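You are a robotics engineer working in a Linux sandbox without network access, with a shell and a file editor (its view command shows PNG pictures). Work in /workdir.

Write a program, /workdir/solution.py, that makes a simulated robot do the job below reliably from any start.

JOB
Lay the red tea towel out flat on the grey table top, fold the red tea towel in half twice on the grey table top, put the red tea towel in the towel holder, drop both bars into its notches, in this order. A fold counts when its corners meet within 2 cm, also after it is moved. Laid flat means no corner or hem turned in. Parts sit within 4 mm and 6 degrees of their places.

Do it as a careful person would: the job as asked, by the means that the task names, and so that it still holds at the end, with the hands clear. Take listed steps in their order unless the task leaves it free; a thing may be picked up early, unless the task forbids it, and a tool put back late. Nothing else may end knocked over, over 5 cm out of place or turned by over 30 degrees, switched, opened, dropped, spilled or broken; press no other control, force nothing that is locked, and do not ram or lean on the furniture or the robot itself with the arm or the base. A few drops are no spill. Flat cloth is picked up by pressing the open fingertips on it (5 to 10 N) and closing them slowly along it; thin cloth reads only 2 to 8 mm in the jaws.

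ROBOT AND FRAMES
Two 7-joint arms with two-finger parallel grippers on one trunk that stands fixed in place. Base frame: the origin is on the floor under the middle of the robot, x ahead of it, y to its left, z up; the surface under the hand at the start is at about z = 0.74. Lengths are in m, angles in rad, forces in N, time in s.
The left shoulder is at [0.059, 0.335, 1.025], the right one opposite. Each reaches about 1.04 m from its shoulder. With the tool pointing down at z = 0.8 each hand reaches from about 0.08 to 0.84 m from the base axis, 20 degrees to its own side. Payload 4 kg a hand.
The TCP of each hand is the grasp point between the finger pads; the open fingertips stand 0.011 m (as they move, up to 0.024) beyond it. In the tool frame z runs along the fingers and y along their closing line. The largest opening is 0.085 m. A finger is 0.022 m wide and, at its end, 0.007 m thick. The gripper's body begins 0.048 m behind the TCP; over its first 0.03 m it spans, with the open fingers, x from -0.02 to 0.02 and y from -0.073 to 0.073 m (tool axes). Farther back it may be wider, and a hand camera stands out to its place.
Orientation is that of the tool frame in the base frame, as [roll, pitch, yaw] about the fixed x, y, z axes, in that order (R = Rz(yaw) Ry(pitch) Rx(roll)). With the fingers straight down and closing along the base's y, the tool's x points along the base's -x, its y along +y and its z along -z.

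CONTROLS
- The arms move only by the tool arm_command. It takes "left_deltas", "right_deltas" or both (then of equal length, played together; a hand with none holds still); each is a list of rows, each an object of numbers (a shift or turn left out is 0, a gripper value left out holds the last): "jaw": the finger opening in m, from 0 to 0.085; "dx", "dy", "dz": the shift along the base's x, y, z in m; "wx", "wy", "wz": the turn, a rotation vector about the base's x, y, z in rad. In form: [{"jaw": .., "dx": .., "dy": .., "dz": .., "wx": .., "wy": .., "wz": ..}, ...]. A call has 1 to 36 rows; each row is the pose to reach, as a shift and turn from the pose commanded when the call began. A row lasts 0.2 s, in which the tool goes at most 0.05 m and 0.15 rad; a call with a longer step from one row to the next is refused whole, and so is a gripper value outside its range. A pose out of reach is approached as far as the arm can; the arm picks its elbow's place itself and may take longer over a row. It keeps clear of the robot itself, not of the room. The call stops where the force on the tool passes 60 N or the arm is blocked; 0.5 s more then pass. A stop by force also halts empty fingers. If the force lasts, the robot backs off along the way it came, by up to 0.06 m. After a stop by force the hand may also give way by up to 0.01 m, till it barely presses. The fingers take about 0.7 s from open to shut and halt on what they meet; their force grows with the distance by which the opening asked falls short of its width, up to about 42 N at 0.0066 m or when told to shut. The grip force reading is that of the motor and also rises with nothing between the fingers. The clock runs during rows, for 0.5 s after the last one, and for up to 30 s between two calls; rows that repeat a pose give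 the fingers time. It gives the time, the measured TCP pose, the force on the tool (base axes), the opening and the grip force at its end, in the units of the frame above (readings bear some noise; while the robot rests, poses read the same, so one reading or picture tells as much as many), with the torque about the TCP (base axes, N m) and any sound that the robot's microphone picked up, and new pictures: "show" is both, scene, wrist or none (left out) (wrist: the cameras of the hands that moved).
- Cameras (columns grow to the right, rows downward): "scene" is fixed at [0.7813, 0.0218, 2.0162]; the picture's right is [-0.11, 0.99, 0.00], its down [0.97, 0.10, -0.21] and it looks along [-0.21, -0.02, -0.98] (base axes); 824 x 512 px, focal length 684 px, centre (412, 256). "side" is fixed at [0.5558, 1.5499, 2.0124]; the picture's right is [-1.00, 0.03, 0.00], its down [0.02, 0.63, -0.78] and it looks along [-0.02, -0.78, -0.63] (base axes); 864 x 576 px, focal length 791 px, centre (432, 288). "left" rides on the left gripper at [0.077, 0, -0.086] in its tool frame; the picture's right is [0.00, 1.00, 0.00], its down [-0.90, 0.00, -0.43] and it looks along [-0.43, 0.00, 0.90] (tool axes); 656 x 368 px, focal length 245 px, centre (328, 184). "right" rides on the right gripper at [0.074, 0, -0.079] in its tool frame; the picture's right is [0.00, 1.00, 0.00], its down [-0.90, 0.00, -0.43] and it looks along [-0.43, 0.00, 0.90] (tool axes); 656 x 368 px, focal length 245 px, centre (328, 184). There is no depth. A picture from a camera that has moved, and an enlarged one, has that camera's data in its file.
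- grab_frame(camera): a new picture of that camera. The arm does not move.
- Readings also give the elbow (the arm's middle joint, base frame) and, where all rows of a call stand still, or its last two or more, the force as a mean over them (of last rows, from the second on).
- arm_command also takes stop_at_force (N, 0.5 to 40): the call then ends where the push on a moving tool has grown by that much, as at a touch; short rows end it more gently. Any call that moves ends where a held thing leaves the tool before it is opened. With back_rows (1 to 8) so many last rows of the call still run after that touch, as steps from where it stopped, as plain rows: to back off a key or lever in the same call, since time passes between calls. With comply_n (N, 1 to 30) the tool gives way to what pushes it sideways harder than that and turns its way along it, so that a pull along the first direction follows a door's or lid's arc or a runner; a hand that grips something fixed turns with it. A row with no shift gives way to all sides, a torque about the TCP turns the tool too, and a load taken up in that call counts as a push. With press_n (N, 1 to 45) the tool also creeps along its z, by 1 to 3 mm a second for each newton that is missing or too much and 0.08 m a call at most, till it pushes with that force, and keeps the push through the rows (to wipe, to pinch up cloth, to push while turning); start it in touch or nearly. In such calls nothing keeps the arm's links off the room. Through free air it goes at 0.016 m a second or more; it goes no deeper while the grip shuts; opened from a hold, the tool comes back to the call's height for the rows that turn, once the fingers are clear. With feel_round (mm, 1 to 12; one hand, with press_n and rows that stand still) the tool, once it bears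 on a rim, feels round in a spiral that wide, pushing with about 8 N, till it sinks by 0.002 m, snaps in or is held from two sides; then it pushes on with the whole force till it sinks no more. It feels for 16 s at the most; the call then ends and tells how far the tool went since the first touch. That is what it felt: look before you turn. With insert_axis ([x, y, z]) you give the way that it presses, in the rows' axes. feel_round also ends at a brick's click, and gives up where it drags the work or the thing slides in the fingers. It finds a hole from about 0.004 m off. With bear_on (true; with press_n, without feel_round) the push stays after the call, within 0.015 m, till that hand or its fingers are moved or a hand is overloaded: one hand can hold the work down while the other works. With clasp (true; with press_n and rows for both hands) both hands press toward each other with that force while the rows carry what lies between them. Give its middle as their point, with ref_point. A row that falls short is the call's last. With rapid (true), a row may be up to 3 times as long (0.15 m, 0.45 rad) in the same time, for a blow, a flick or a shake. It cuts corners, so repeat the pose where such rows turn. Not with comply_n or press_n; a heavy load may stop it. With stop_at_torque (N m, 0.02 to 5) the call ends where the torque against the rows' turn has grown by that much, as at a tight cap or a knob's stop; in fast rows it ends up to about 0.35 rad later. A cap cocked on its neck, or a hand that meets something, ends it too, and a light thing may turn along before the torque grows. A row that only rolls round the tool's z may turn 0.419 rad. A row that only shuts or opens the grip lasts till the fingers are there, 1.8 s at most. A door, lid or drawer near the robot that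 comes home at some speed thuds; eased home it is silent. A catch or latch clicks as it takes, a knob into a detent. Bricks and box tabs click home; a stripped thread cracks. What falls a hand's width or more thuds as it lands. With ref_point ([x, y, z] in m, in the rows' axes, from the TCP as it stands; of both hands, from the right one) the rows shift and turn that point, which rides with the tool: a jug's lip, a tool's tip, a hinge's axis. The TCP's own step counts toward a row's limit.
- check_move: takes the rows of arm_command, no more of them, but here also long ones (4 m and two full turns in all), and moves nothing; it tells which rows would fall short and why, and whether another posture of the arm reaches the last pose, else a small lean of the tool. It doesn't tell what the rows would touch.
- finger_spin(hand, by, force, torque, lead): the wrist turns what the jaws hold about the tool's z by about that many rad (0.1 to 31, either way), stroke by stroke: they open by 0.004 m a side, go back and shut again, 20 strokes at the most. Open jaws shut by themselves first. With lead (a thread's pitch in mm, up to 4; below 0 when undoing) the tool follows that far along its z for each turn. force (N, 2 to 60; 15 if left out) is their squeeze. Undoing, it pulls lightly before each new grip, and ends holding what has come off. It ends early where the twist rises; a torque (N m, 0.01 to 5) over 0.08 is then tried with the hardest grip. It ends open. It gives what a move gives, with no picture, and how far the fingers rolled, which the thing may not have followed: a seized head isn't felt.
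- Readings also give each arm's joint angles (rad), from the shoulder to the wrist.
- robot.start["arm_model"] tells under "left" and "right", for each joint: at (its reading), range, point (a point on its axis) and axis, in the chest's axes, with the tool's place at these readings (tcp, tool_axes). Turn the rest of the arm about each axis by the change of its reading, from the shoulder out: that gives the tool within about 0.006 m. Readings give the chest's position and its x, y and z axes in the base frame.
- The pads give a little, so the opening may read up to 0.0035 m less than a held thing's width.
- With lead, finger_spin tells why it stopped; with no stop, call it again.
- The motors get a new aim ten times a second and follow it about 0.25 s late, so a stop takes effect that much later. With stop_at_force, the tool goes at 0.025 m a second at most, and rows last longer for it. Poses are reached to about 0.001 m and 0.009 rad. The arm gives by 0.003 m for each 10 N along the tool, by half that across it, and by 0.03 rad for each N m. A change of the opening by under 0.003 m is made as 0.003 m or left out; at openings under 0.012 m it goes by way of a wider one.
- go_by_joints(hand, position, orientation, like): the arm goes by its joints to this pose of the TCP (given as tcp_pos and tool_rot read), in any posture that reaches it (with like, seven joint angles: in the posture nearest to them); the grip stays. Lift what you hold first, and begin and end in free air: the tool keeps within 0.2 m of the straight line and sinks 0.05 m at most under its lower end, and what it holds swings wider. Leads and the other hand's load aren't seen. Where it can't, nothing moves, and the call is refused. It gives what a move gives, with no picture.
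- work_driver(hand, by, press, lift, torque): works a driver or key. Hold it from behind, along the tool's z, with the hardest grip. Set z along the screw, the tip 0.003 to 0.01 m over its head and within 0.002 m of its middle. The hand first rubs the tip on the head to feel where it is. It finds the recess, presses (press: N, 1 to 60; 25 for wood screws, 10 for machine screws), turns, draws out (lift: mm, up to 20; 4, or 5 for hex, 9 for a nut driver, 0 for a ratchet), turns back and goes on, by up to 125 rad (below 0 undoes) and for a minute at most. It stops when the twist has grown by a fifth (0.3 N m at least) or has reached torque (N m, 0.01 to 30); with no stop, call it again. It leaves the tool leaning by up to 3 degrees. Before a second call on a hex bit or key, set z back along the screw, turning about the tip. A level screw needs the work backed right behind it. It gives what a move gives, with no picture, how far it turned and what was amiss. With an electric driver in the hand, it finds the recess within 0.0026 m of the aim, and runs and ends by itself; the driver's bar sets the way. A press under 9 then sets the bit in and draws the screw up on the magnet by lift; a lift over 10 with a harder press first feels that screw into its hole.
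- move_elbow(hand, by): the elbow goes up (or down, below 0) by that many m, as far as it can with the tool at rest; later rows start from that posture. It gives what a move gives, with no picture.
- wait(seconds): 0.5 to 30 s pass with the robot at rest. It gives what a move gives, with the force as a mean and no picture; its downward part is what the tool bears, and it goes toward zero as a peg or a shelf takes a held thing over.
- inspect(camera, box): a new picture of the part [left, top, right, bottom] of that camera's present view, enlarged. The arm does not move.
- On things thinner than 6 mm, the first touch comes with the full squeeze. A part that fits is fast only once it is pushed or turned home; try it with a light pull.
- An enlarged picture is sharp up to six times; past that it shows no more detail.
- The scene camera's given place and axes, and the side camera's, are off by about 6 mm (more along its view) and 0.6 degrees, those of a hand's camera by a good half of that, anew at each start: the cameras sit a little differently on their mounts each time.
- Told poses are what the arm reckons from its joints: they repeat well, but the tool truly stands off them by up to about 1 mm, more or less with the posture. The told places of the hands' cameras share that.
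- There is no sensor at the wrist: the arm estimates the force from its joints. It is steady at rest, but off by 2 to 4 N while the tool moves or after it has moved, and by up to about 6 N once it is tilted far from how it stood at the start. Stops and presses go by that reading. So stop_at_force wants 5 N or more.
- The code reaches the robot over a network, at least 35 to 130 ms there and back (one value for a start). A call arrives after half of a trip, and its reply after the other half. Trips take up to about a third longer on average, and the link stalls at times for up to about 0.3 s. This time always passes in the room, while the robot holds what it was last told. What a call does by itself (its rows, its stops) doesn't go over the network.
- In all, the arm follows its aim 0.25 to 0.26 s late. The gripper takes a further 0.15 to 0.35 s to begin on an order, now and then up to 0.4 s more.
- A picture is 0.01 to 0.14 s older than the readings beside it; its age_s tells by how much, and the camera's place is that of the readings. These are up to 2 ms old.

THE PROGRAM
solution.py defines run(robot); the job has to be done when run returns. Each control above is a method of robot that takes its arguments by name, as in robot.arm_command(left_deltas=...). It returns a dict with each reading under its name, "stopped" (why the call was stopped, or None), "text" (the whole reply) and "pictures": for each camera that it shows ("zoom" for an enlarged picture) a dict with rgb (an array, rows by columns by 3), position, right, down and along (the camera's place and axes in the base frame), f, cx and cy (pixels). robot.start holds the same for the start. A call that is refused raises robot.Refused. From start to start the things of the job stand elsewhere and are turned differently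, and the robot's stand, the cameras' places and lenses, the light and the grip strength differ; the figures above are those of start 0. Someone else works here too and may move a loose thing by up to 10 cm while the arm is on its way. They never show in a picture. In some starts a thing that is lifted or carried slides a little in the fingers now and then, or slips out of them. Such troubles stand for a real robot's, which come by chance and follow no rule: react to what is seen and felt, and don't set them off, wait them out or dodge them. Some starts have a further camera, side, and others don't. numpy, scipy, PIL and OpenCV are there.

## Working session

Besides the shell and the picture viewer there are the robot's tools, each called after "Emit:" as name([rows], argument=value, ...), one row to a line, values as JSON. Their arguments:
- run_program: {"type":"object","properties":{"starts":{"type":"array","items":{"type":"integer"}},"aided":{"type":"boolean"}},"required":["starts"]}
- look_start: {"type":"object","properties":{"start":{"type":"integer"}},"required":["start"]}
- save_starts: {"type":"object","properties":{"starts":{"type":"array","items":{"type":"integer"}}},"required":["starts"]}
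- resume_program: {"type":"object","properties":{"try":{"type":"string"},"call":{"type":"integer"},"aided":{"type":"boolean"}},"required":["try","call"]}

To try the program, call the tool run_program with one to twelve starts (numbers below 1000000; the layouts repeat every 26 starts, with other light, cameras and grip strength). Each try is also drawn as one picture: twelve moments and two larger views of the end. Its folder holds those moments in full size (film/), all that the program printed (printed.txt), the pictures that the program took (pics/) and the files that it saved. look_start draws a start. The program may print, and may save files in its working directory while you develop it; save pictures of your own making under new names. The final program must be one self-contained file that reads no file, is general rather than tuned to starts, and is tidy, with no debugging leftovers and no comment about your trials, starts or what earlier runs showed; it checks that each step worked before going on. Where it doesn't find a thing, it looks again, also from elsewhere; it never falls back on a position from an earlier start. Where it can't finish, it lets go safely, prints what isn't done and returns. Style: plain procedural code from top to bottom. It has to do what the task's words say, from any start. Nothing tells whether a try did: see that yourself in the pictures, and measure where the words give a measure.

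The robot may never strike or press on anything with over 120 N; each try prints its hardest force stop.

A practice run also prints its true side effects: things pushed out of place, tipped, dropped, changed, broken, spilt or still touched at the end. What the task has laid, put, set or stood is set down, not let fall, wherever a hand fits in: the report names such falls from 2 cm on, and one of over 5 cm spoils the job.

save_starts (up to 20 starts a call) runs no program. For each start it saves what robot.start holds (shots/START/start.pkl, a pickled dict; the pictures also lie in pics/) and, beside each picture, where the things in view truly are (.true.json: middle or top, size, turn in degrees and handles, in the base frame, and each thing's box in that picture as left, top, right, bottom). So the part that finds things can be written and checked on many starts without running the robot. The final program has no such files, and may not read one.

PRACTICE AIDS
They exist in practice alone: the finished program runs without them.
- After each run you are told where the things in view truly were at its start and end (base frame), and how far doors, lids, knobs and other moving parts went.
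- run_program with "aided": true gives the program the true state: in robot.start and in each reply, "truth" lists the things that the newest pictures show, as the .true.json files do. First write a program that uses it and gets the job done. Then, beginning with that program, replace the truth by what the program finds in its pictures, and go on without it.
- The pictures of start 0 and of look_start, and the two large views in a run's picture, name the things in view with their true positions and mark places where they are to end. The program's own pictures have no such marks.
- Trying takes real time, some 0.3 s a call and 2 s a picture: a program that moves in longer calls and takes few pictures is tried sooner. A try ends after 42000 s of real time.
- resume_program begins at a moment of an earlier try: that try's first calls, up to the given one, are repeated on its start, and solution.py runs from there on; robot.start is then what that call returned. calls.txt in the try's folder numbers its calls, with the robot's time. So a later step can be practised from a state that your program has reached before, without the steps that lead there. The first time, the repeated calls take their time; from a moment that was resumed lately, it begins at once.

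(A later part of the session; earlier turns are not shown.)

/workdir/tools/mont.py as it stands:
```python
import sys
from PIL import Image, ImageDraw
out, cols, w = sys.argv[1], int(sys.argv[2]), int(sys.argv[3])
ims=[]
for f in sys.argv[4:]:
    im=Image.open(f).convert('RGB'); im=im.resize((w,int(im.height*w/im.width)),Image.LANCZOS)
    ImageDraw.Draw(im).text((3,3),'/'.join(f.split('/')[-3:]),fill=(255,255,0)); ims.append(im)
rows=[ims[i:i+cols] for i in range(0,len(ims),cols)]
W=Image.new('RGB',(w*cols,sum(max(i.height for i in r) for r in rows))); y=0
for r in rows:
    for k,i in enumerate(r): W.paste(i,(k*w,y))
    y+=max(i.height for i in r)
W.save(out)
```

Emit:
run_program(starts=[0,3,4,7,9,18], aided=true)

```text
start 0: the program ran to its end; ended at 163 s after 52 calls; force stops 0; side effects: none; picture: runs/012_start0/film.png
truly, at the start (base frame, m): red tea towel middle [0.424, 0.136, 0.764], its own corners [[0.403, 0.217, 0.745], [0.323, 0.13, 0.741], [0.355, 0.019, 0.758], [0.584, 0.217, 0.746]], 20% lying open; grey table top top [0.578, 0.026, 0.74], turned -90.0 degrees; towel holder top [0.518, -0.274, 0.748], turned -90.0 degrees; dark wooden bar middle [0.284, -0.263, 0.751], turned -5.0 degrees; dark wooden bar middle [0.341, -0.274, 0.751], turned -180.0 degrees; towel holder middle [0.518, -0.274, 0.77], turned -90.0 degrees
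truly, at the end (base frame, m): red tea towel middle [0.464, 0.238, 0.749], its own corners [[0.439, 0.283, 0.741], [0.353, -0.009, 0.741], [0.352, 0.429, 0.745], [0.673, 0.38, 0.759]], 45% lying open; grey table top top [0.578, 0.026, 0.74], turned -90.0 degrees; towel holder top [0.518, -0.274, 0.748], turned -90.0 degrees; dark wooden bar middle [0.284, -0.263, 0.751], turned -5.0 degrees; dark wooden bar middle [0.341, -0.274, 0.751], turned -180.0 degrees

start 3: the program ran to its end; ended at 171 s after 56 calls; force stops 0; side effects: none; picture: runs/012_start3/film.png
truly, at the start (base frame, m): red tea towel middle [0.623, -0.325, 0.766], its own corners [[0.62, -0.239, 0.751], [0.535, -0.325, 0.745], [0.6, -0.336, 0.793], [0.773, -0.271, 0.741]], 16% lying open; grey table top top [0.678, -0.424, 0.74], turned -90.0 degrees; towel holder top [0.618, -0.724, 0.748], turned -90.0 degrees; dark wooden bar middle [0.367, -0.697, 0.751], turned 178.0 degrees; dark wooden bar middle [0.454, -0.747, 0.751], turned -176.0 degrees; towel holder middle [0.618, -0.724, 0.77], turned -90.0 degrees; scrap dish middle [0.443, 0.184, 0.751], turned -90.0 degrees
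truly, at the end (base frame, m): red tea towel middle [0.652, -0.236, 0.744], its own corners [[0.656, -0.53, 0.742], [0.498, -0.361, 0.745], [0.68, 0.064, 0.752], [0.515, -0.134, 0.741]], 53% lying open; grey table top top [0.678, -0.424, 0.74], turned -90.0 degrees; towel holder top [0.618, -0.726, 0.748], turned -90.0 degrees; dark wooden bar middle [0.367, -0.697, 0.751], turned 178.0 degrees; dark wooden bar middle [0.454, -0.747, 0.751], turned -176.0 degrees

start 4: the program ran to its end; ended at 184 s after 57 calls; force stops 0; side effects: none; picture: runs/012_start4/film.png
truly, at the start (base frame, m): red tea towel middle [0.515, -0.192, 0.768], its own corners [[0.454, -0.115, 0.741], [0.408, -0.239, 0.741], [0.56, -0.327, 0.751], [0.623, -0.097, 0.741]], 20% lying open; grey table top top [0.578, -0.374, 0.74], turned -90.0 degrees; towel holder top [0.518, -0.674, 0.748], turned -90.0 degrees; dark wooden bar middle [0.274, -0.641, 0.751], turned -178.0 degrees; dark wooden bar middle [0.334, -0.633, 0.751], turned 176.0 degrees; towel holder middle [0.518, -0.674, 0.77], turned -90.0 degrees; scrap dish middle [0.343, 0.234, 0.751], turned -90.0 degrees; tap handle middle [0.429, 0.374, 0.892], turned -90.0 degrees
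truly, at the end (base frame, m): red tea towel middle [0.618, -0.186, 0.744], its own corners [[0.672, 0.11, 0.753], [0.494, -0.115, 0.743], [0.727, -0.466, 0.758], [0.474, -0.268, 0.741]], 54% lying open; grey table top top [0.578, -0.374, 0.74], turned -90.0 degrees; towel holder top [0.518, -0.674, 0.748], turned -90.0 degrees; dark wooden bar middle [0.274, -0.641, 0.751], turned -178.0 degrees; dark wooden bar middle [0.334, -0.633, 0.751], turned 176.0 degrees

start 7: the program ran to its end; ended at 149 s after 47 calls; force stops 0; side effects: none; picture: runs/012_start7/film.png
truly, at the start (base frame, m): red tea towel middle [0.447, -0.008, 0.765], its own corners [[0.405, 0.076, 0.741], [0.352, -0.029, 0.741], [0.446, -0.041, 0.786], [0.6, 0.091, 0.743]], 21% lying open; grey table top top [0.578, -0.174, 0.74], turned -90.0 degrees; towel holder top [0.518, -0.474, 0.748], turned -90.0 degrees; dark wooden bar middle [0.271, -0.492, 0.751], turned -179.0 degrees; dark wooden bar middle [0.327, -0.404, 0.751], turned -176.0 degrees; towel holder middle [0.518, -0.474, 0.77], turned -90.0 degrees
truly, at the end (base frame, m): red tea towel middle [0.458, 0.028, 0.748], its own corners [[0.458, 0.066, 0.741], [0.382, -0.213, 0.753], [0.354, 0.227, 0.741], [0.683, 0.193, 0.758]], 45% lying open; grey table top top [0.578, -0.174, 0.74], turned -90.0 degrees; towel holder top [0.518, -0.474, 0.748], turned -90.0 degrees; dark wooden bar middle [0.271, -0.492, 0.751], turned -179.0 degrees; dark wooden bar middle [0.327, -0.404, 0.751], turned -176.0 degrees

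start 9: the program ran to its end; ended at 147 s after 50 calls; force stops 0; side effects: none; picture: runs/012_start9/film.png
truly, at the start (base frame, m): red tea towel middle [0.598, -0.181, 0.764], its own corners [[0.535, -0.102, 0.742], [0.479, -0.191, 0.741], [0.603, -0.205, 0.793], [0.741, -0.143, 0.741]], 18% lying open; grey table top top [0.728, -0.324, 0.74], turned -90.0 degrees; towel holder top [0.668, -0.624, 0.748], turned -90.0 degrees; dark wooden bar middle [0.426, -0.622, 0.751], turned -179.0 degrees; dark wooden bar middle [0.494, -0.623, 0.751], turned -176.0 degrees; towel holder middle [0.668, -0.624, 0.77], turned -90.0 degrees
truly, at the end (base frame, m): red tea towel middle [0.653, -0.122, 0.745], its own corners [[0.767, 0.056, 0.742], [0.461, 0.068, 0.746], [0.607, -0.286, 0.741], [0.619, -0.306, 0.747]], 62% lying open; grey table top top [0.728, -0.324, 0.74], turned -90.0 degrees; towel holder top [0.668, -0.624, 0.748], turned -90.0 degrees; dark wooden bar middle [0.426, -0.622, 0.751], turned -179.0 degrees; dark wooden bar middle [0.494, -0.623, 0.751], turned -176.0 degrees

start 18: the program ran to its end; ended at 148 s after 46 calls; force stops 0; side effects: none; picture: runs/012_start18/film.png
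truly, at the start (base frame, m): red tea towel middle [0.668, 0.224, 0.764], its own corners [[0.637, 0.311, 0.741], [0.563, 0.198, 0.741], [0.614, 0.089, 0.749], [0.753, 0.318, 0.746]], 20% lying open; grey table top top [0.778, 0.026, 0.74], turned -90.0 degrees; towel holder top [0.718, -0.274, 0.748], turned -90.0 degrees; dark wooden bar middle [0.472, -0.304, 0.751], turned 178.0 degrees; dark wooden bar middle [0.541, -0.281, 0.751], turned -172.0 degrees
truly, at the end (base frame, m): red tea towel middle [0.624, 0.204, 0.744], its own corners [[0.768, -0.042, 0.741], [0.456, -0.02, 0.741], [0.456, 0.447, 0.743], [0.747, 0.425, 0.741]], 90% lying open; grey table top top [0.778, 0.026, 0.74], turned -90.0 degrees; towel holder top [0.718, -0.274, 0.748], turned -90.0 degrees; dark wooden bar middle [0.472, -0.304, 0.751], turned 178.0 degrees; dark wooden bar middle [0.541, -0.281, 0.751], turned -172.0 degrees
```

```bash
cd /workdir
cat > tools/short.py <<'EOF'
import sys,re
for f in sys.argv[1:]:
    print('==',f)
    L=open(f).read().split('\n')
    for i,l in enumerate(L):
        if l.startswith('['+'') and ' t=' in l:
            tag=l[:l.index(']')+1]; t=re.search(r't=([\d.]+)',l).group(1); w=re.findall(r'w=([\d.]+)',l)
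            nxt=L[i+1].strip() if L[i+1].startswith('      ') else ''
            o=nxt.split(']]')[-1].strip()
            print(f' {tag} t={t} w={"/".join(w)} {o}',end='\n' if tag=='[survey]' else ';')
        elif l.startswith('      ') or 'force on the tool changed' in l: pass
        elif l: print(' >',l[:170],end=';')
    print()
EOF
python3 tools/short.py runs/012_*/log.txt; python3 tools/mont.py /tmp/m1.png 5 380 runs/012_start{0,3,4,7,9,18}/v*survey.jpg
```

```text
== runs/012_start0/log.txt
 [start] t=0.0 w=0.0851/0.0851 0.2 0.814; [survey] t=3.1 w=0.0604/0.0604 0.2 0.814
 [shut] t=11.8 w=0.0026/0.0604 0.2 0.814; [hang] t=15.8 w=0.0023/0.0604 0.1 1.403; [strip] t=19.1 w=0.0023/0.0604 0.23 1.058; [shut] t=26.9 w=0.0023/0.0043 0.21 1.059; >    off right 0.0108 None []; > diagonal span 0.5438; [taut] t=33.9 w=0.0023/0.0036 0.24 1.089; [two peaks] t=37.5 w=0.0023/0.0036 0.51 0.771; [survey] t=43.7 w=0.0604/0.0604 0.54 0.769
 [shut] t=54.0 w=0.0023/0.0604 0.54 0.769; [hang] t=59.3 w=0.0023/0.0604 0.1 1.409; [strip] t=62.6 w=0.0023/0.0604 0.34 1.059; [shut] t=69.5 w=0.0023/0.0023 0.33 1.059; >    off right 0.0098 None []; > diagonal span 0.5688; [taut] t=77.2 w=0.0026/0.0023 0.28 1.089; [two peaks] t=80.8 w=0.0023/0.0023 0.55 0.772; [survey] t=87.0 w=0.0604/0.0604 0.58 0.764
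 [shut] t=96.8 w=0.0604/0.0023 0.58 0.764; >    off right 0.0099 None []; [hang] t=102.2 w=0.0604/0.0023 0.1 1.41; [strip] t=106.3 w=0.0604/0.0023 0.25 1.05; [shut] t=113.5 w=0.0033/0.0023 0.24 1.05; > diagonal span 0.5539; [taut] t=122.4 w=0.0033/0.0023 0.26 1.083; [two peaks] t=126.0 w=0.0033/0.0023 0.56 0.781; [survey] t=132.2 w=0.0601/0.0604 0.58 0.774
 > hem True [([0.442, 0.292], np.True_), ([0.715, -0.079], False)]; [shut] t=142.3 w=0.0023/0.0076 0.55 0.775; > hem span 0.4112; [taut] t=147.9 w=0.002/0.0026 0.18 1.142; [laid] t=155.8 w=0.002/0.0026 0.44 0.779; [survey] t=162.7 w=0.0601/0.0607 0.45 0.779
 > the towel does not lie flat;
== runs/012_start18/log.txt
 [start] t=0.0 w=0.0853/0.0853 0.2 0.811; [survey] t=3.2 w=0.0605/0.0605 0.2 0.811
 [shut] t=13.0 w=0.002/0.0605 0.18 0.811; [hang] t=17.0 w=0.002/0.0605 0.08 1.406; [strip] t=21.0 w=0.002/0.0605 0.27 1.052; [shut] t=30.4 w=0.002/0.0014 0.26 1.053; > again: the right hand is empty; [survey] t=42.0 w=0.0598/0.0605 0.33 0.768
 [shut] t=51.9 w=0.0017/0.0605 0.33 0.768; [hang] t=57.0 w=0.0017/0.0605 0.07 1.402; [strip] t=61.1 w=0.0017/0.0605 0.19 1.053; [shut] t=69.2 w=0.0017/0.002 0.19 1.053; > diagonal span 0.5547; [taut] t=76.0 w=0.0017/0.002 0.17 1.082; [two peaks] t=80.6 w=0.0017/0.002 0.55 0.768; [survey] t=86.1 w=0.0609/0.0598 0.56 0.768
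 > hem True [([0.801, 0.511], False), ([0.509, 0.088], np.True_)]; [shut] t=95.8 w=0.0017/0.0024 0.56 0.768; > hem span 0.4363; [taut] t=101.3 w=0.0017/0.0024 0.14 1.146; [laid] t=109.5 w=0.0017/0.0024 0.84 0.776; [survey] t=116.7 w=0.0595/0.0605 0.88 0.767
 > hem True [([0.451, 0.452], np.True_), ([0.442, -0.026], False)]; [shut] t=127.0 w=0.002/0.002 0.86 0.767; > hem span 0.4303; [taut] t=131.8 w=0.002/0.002 0.13 1.152; [laid] t=139.2 w=0.002/0.002 0.87 0.774; [survey] t=147.8 w=0.0598/0.0598 0.9 0.772
 > the towel does not lie flat;
== runs/012_start3/log.txt
 [start] t=0.0 w=0.0852/0.0852 0.16 0.818; [survey] t=3.1 w=0.0604/0.0604 0.16 0.818
 [shut] t=12.6 w=0.0604/0.0029 0.16 0.818; [hang] t=17.4 w=0.0604/0.0029 0.07 1.405; [strip] t=20.7 w=0.0604/0.0029 0.2 1.057; [shut] t=28.9 w=0.0/0.0029 0.19 1.056; > again: the left hand is empty; >    off left 0.0103 None []; [survey] t=40.6 w=0.06/0.06 0.21 0.805
 [shut] t=49.5 w=0.06/0.0032 0.2 0.805; [hang] t=54.1 w=0.06/0.0029 0.08 1.403; [strip] t=58.2 w=0.06/0.0029 0.13 1.058; [shut] t=67.2 w=0.0019/0.0029 0.12 1.058; > diagonal span 0.4675; [taut] t=73.5 w=0.0019/0.0036 0.2 1.087; [two peaks] t=77.1 w=0.0019/0.0032 0.37 0.779; [survey] t=83.6 w=0.06/0.0604 0.38 0.779
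 [shut] t=94.3 w=0.06/0.0019 0.38 0.778; [hang] t=98.6 w=0.06/0.0019 0.07 1.397; [strip] t=101.8 w=0.06/0.0019 0.26 1.044; [shut] t=109.5 w=0.0019/0.0019 0.25 1.044; >    off left 0.008 None []; > diagonal span 0.577; [taut] t=117.6 w=0.0019/0.0019 0.2 1.075; [two peaks] t=122.0 w=0.0019/0.0019 0.46 0.767; [survey] t=128.2 w=0.06/0.06 0.49 0.766
 [shut] t=136.9 w=0.0029/0.06 0.49 0.765; >    off left 0.0084 None []; [hang] t=141.5 w=0.0029/0.06 0.08 1.416; [strip] t=146.7 w=0.0029/0.06 0.21 1.059; [shut] t=153.7 w=0.0029/0.0024 0.2 1.059; > diagonal span 0.5277; [taut] t=162.1 w=0.0032/0.0029 0.15 1.094; [two peaks] t=165.7 w=0.0032/0.0024 0.47 0.778; [survey] t=171.3 w=0.06/0.0607 0.53 0.761
 > the towel does not lie flat;
== runs/012_start4/log.txt
 [start] t=0.0 w=0.0851/0.0851 0.2 0.835; [survey] t=3.3 w=0.0605/0.0605 0.2 0.835
 [shut] t=13.4 w=0.0605/0.0084 0.19 0.834; [hang] t=17.6 w=0.0605/0.0081 0.08 1.396; [strip] t=21.1 w=0.0605/0.0081 0.24 1.049; [shut] t=28.1 w=0.0028/0.0081 0.23 1.05; > diagonal span 0.5046; [taut] t=34.2 w=0.0028/0.0017 0.12 1.078; > again: the right hand is empty; [survey] t=45.0 w=0.0596/0.0599 0.34 0.784
 [shut] t=54.9 w=0.0028/0.0599 0.33 0.785; [hang] t=60.2 w=0.0028/0.0599 0.07 1.417; [strip] t=64.3 w=0.0028/0.0599 0.21 1.068; [shut] t=71.4 w=0.0028/0.0017 0.2 1.068; > diagonal span 0.5795; [taut] t=79.8 w=0.0031/0.0017 0.18 1.099; [two peaks] t=83.5 w=0.0031/0.0017 0.48 0.782; [survey] t=90.4 w=0.0599/0.0596 0.51 0.769
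 [shut] t=100.1 w=0.002/0.0596 0.51 0.774; [hang] t=105.0 w=0.002/0.0596 0.07 1.405; [strip] t=109.3 w=0.002/0.0596 0.22 1.072; [shut] t=117.1 w=0.002/0.002 0.21 1.072; > diagonal span 0.5822; [taut] t=125.6 w=0.002/0.002 0.15 1.101; [two peaks] t=130.0 w=0.002/0.002 0.55 0.785; [survey] t=136.5 w=0.0599/0.0599 0.58 0.763
 [shut] t=146.8 w=0.0599/0.0031 0.57 0.758; [hang] t=152.2 w=0.0599/0.0028 0.07 1.406; [strip] t=156.4 w=0.0599/0.0028 0.16 1.059; [shut] t=165.7 w=0.002/0.0028 0.16 1.059; > diagonal span 0.5903; [taut] t=174.7 w=0.002/0.0028 0.14 1.088; [two peaks] t=178.3 w=0.002/0.0028 0.51 0.771; [survey] t=184.1 w=0.0599/0.0608 0.54 0.764
 > the towel does not lie flat;
== runs/012_start7/log.txt
 [start] t=0.0 w=0.0852/0.0852 0.21 0.816; [survey] t=3.8 w=0.0604/0.0604 0.21 0.816
 [shut] t=13.6 w=0.0036/0.0604 0.2 0.815; [hang] t=17.7 w=0.0032/0.0604 0.1 1.408; [strip] t=22.1 w=0.0032/0.0604 0.18 1.049; [shut] t=30.3 w=0.0032/0.0024 0.18 1.048; > diagonal span 0.5526; [taut] t=38.2 w=0.0036/0.0024 0.26 1.08; [two peaks] t=41.8 w=0.0036/0.0024 0.54 0.772; [survey] t=47.0 w=0.0604/0.0604 0.56 0.765
 > hem True [([0.453, 0.106], np.True_), ([0.69, -0.31], False)]; [shut] t=56.1 w=0.0024/0.0052 0.54 0.764; > hem span 0.4337; [taut] t=61.6 w=0.0024/0.0036 0.16 1.142; [laid] t=69.7 w=0.0024/0.0036 0.39 0.776; [survey] t=75.1 w=0.0604/0.0604 0.41 0.774
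 [shut] t=84.5 w=0.0032/0.0604 0.41 0.774; [hang] t=89.8 w=0.0032/0.0604 0.13 1.408; [strip] t=93.7 w=0.0032/0.0604 0.24 1.053; [shut] t=101.6 w=0.0032/0.0024 0.23 1.054; > diagonal span 0.5662; [taut] t=108.9 w=0.0028/0.0024 0.22 1.084; [two peaks] t=112.8 w=0.0028/0.0024 0.54 0.772; [survey] t=119.0 w=0.06/0.0604 0.56 0.769
 > hem True [([0.449, 0.091], np.True_), ([0.724, -0.277], False)]; [shut] t=128.6 w=0.0024/0.0028 0.54 0.768; > hem span 0.4134; [taut] t=134.2 w=0.0024/0.0028 0.2 1.147; [laid] t=142.8 w=0.0024/0.0028 0.43 0.779; [survey] t=148.7 w=0.0604/0.06 0.45 0.779
 > the towel does not lie flat;
== runs/012_start9/log.txt
 [start] t=0.0 w=0.0853/0.0853 0.18 0.807; [survey] t=3.0 w=0.0605/0.0605 0.18 0.807
 [shut] t=14.7 w=0.0605/0.0025 0.18 0.807; [hang] t=19.6 w=0.0605/0.0025 0.09 1.398; [strip] t=23.8 w=0.0605/0.0025 0.2 1.059; [shut] t=32.2 w=0.0032/0.0025 0.2 1.059; > diagonal span 0.4278; [taut] t=38.2 w=0.0032/0.0025 0.19 1.09; [two peaks] t=41.9 w=0.0032/0.0025 0.51 0.781; [survey] t=48.0 w=0.0605/0.0605 0.56 0.793
 [shut] t=58.1 w=0.0605/0.0072 0.56 0.793; >    off right 0.5979 stopped in row 5 (right hand): the held thing left the tool; the commanded pose is now the measured one []; >    off left 0.0005 stopped in row 5 (right hand): the held thing left the tool; the commanded pose is now the measured one []; > again: stopped in row 5 (right hand): the held thing left the tool; the commanded pose is now the measured one; [survey] t=66.0 w=0.0605/0.0601 0.57 0.793
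 [shut] t=75.2 w=0.0605/0.0022 0.55 0.793; [hang] t=79.7 w=0.0605/0.0022 0.07 1.407; [strip] t=83.9 w=0.0605/0.0022 0.2 1.062; [shut] t=92.5 w=0.0076/0.0022 0.2 1.062; > diagonal span 0.4278; [taut] t=97.0 w=0.0032/0.0022 0.19 1.092; [two peaks] t=100.6 w=0.0032/0.0022 0.38 0.782; [survey] t=106.7 w=0.0601/0.0601 0.41 0.781
 [shut] t=116.0 w=0.0601/0.0022 0.41 0.783; >    off right 0.0083 None []; [hang] t=121.4 w=0.0601/0.0022 0.08 1.397; [strip] t=125.5 w=0.0601/0.0022 0.16 1.052; [shut] t=132.7 w=0.0068/0.0022 0.15 1.052; > diagonal span 0.4038; [taut] t=137.1 w=0.0036/0.0025 0.15 1.085; [two peaks] t=140.7 w=0.0036/0.0025 0.58 0.772; [survey] t=146.8 w=0.0605/0.0605 0.62 0.781
 > the towel does not lie flat;
```

View /tmp/m1.png

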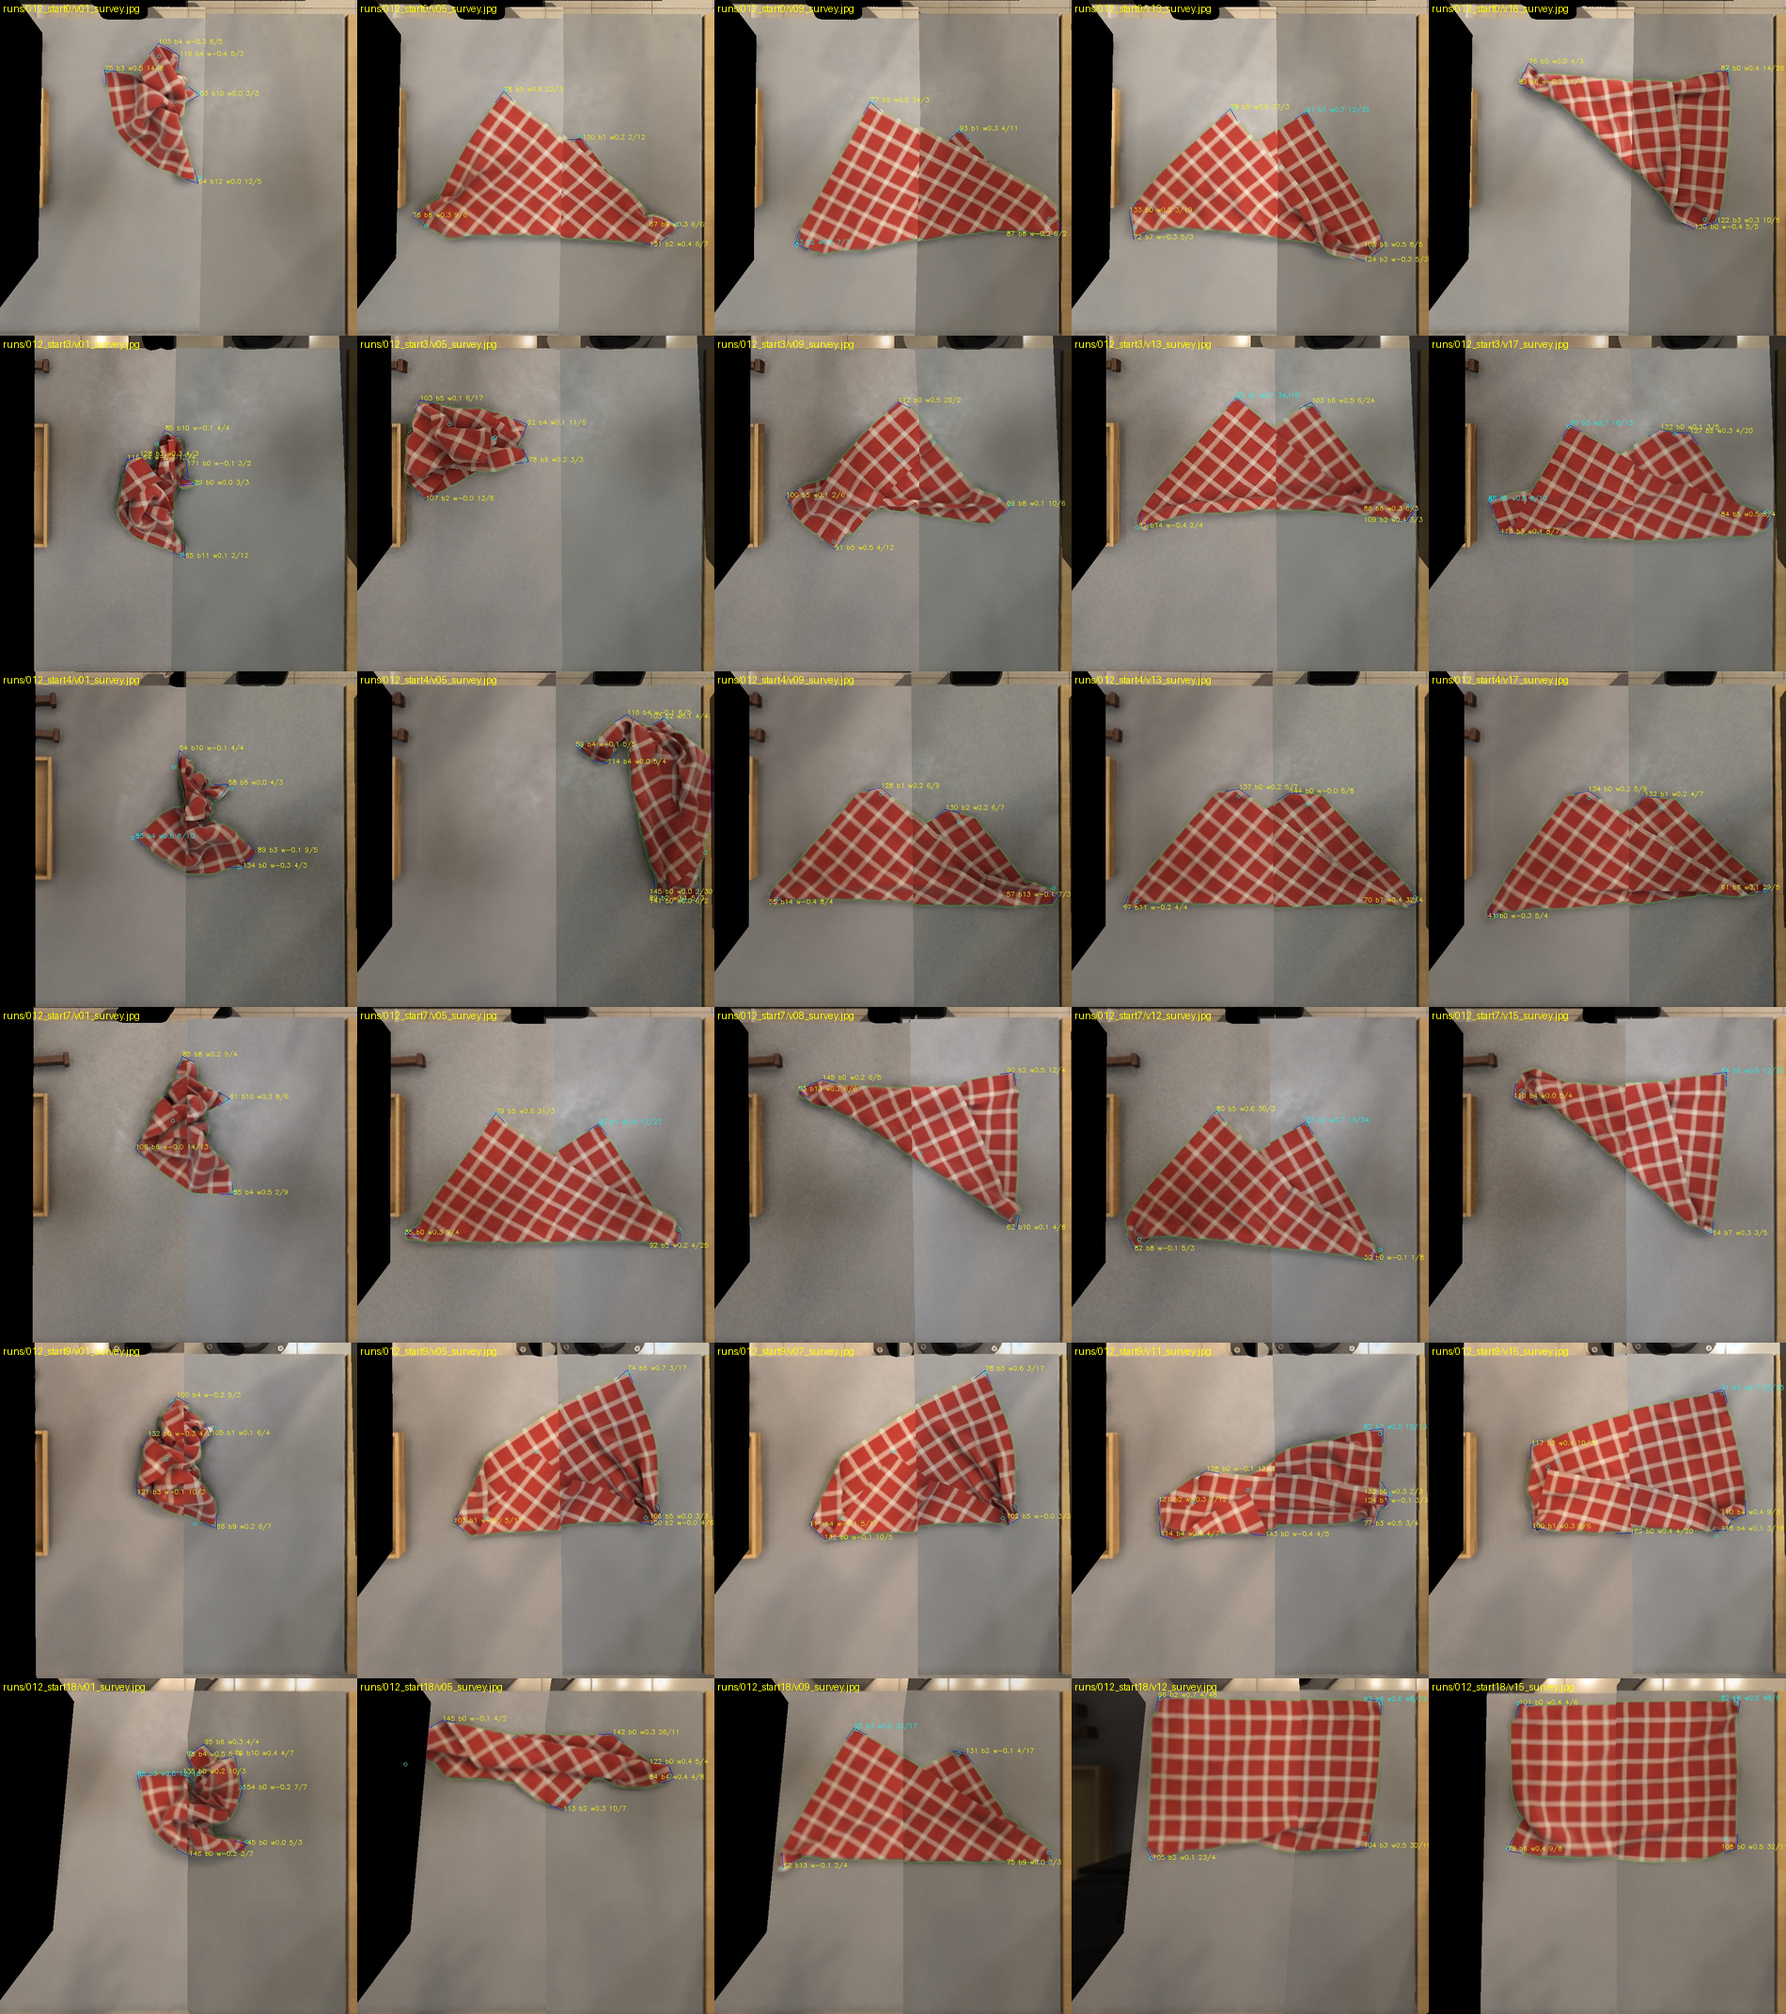

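```bash
cd /workdir; grep -A1 -E 'taut|laid|survey|shut' runs/012_start18/log.txt | tail -22 | cut -c1-200; python3 tools/mont.py /tmp/m1.png 3 600 runs/012_start18/v1[0-5]*.jpg runs/012_start9/v0[39]_strip.jpg runs/012_start9/v13_strip.jpg
```

```text
[survey] t=86.1 real=504 l:[0.598, 0.361, 1.11] y90 w=0.0609 F=[0.5, 1.8, -0.1] r:[0.598, 0.058, 1.11] y270 w=0.0598 F=[-1.6, 1.2, -0.3]
       [[0.812, -0.069, 0.757], [0.512, 0.094, 0.743], [0.776, 0.505, 0.746], [0.564, 0.312, 0.76]] 0.56 0.768 
--
[shut] t=95.8 real=533 l:[0.768, 0.474, 0.742] y171 w=0.0017 F=[1.9, 1.1, 7.0] r:[0.537, 0.117, 0.742] y149 w=0.0024 F=[-0.4, -1.0, 6.0]
       [[0.811, -0.068, 0.741], [0.532, 0.12, 0.742], [0.773, 0.475, 0.754], [0.558, 0.31, 0.76]] 0.56 0.768 
--
[taut] t=101.3 real=576 l:[0.636, 0.428, 1.124] y205 w=0.0017 F=[1.4, -3.7, -1.5] r:[0.635, -0.013, 1.124] y184 w=0.0024 F=[-1.8, 2.9, 0.3]
       [[0.64, -0.044, 0.822], [0.63, -0.014, 1.123], [0.641, 0.432, 1.135], [0.632, 0.431, 0.83]] 0.14 1.146 
[laid] t=109.5 real=642 l:[0.474, 0.427, 0.747] y206 w=0.0017 F=[3.1, -1.4, -0.4] r:[0.473, -0.009, 0.75] y184 w=0.0024 F=[-4.7, 3.7, 8.8]
       [[0.789, -0.041, 0.741], [0.469, -0.01, 0.746], [0.474, 0.43, 0.759], [0.736, 0.416, 0.748]] 0.84 0.776 
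[survey] t=116.7 real=667 l:[0.598, 0.386, 1.11] y270 w=0.0595 F=[1.5, 0.3, -1.0] r:[0.598, 0.058, 1.11] y270 w=0.0605 F=[-2.0, 1.3, 0.2]
       [[0.789, -0.041, 0.741], [0.446, -0.021, 0.742], [0.456, 0.451, 0.741], [0.736, 0.416, 0.748]] 0.88 0.767 
--
[shut] t=127.0 real=703 l:[0.463, 0.423, 0.742] y179 w=0.002 F=[1.4, 0.7, 6.0] r:[0.467, 0.017, 0.742] y147 w=0.002 F=[-0.5, -1.3, 8.4]
       [[0.789, -0.041, 0.741], [0.467, 0.016, 0.742], [0.459, 0.424, 0.751], [0.734, 0.418, 0.746]] 0.86 0.767 
--
[taut] t=131.8 real=737 l:[0.637, 0.426, 1.127] y180 w=0.002 F=[1.2, -0.6, -0.7] r:[0.636, -0.009, 1.124] y149 w=0.002 F=[-0.6, 2.8, -0.5]
       [[0.621, -0.038, 0.815], [0.636, -0.01, 1.124], [0.633, 0.427, 1.136], [0.632, 0.433, 0.841]] 0.13 1.152 
[laid] t=139.2 real=794 l:[0.473, 0.425, 0.747] y180 w=0.002 F=[-1.1, -1.5, -0.8] r:[0.473, -0.006, 0.75] y149 w=0.002 F=[-2.8, 0.0, 6.0]
       [[0.768, -0.042, 0.741], [0.473, -0.007, 0.75], [0.466, 0.425, 0.754], [0.746, 0.425, 0.741]] 0.87 0.774 
[survey] t=147.8 real=817 l:[0.597, 0.362, 1.111] y90 w=0.0598 F=[1.7, 0.4, -1.8] r:[0.598, 0.031, 1.11] y90 w=0.0598 F=[-1.8, 1.1, -1.4]
       [[0.768, -0.042, 0.741], [0.456, -0.02, 0.741], [0.456, 0.447, 0.743], [0.747, 0.425, 0.741]] 0.9 0.772 
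```

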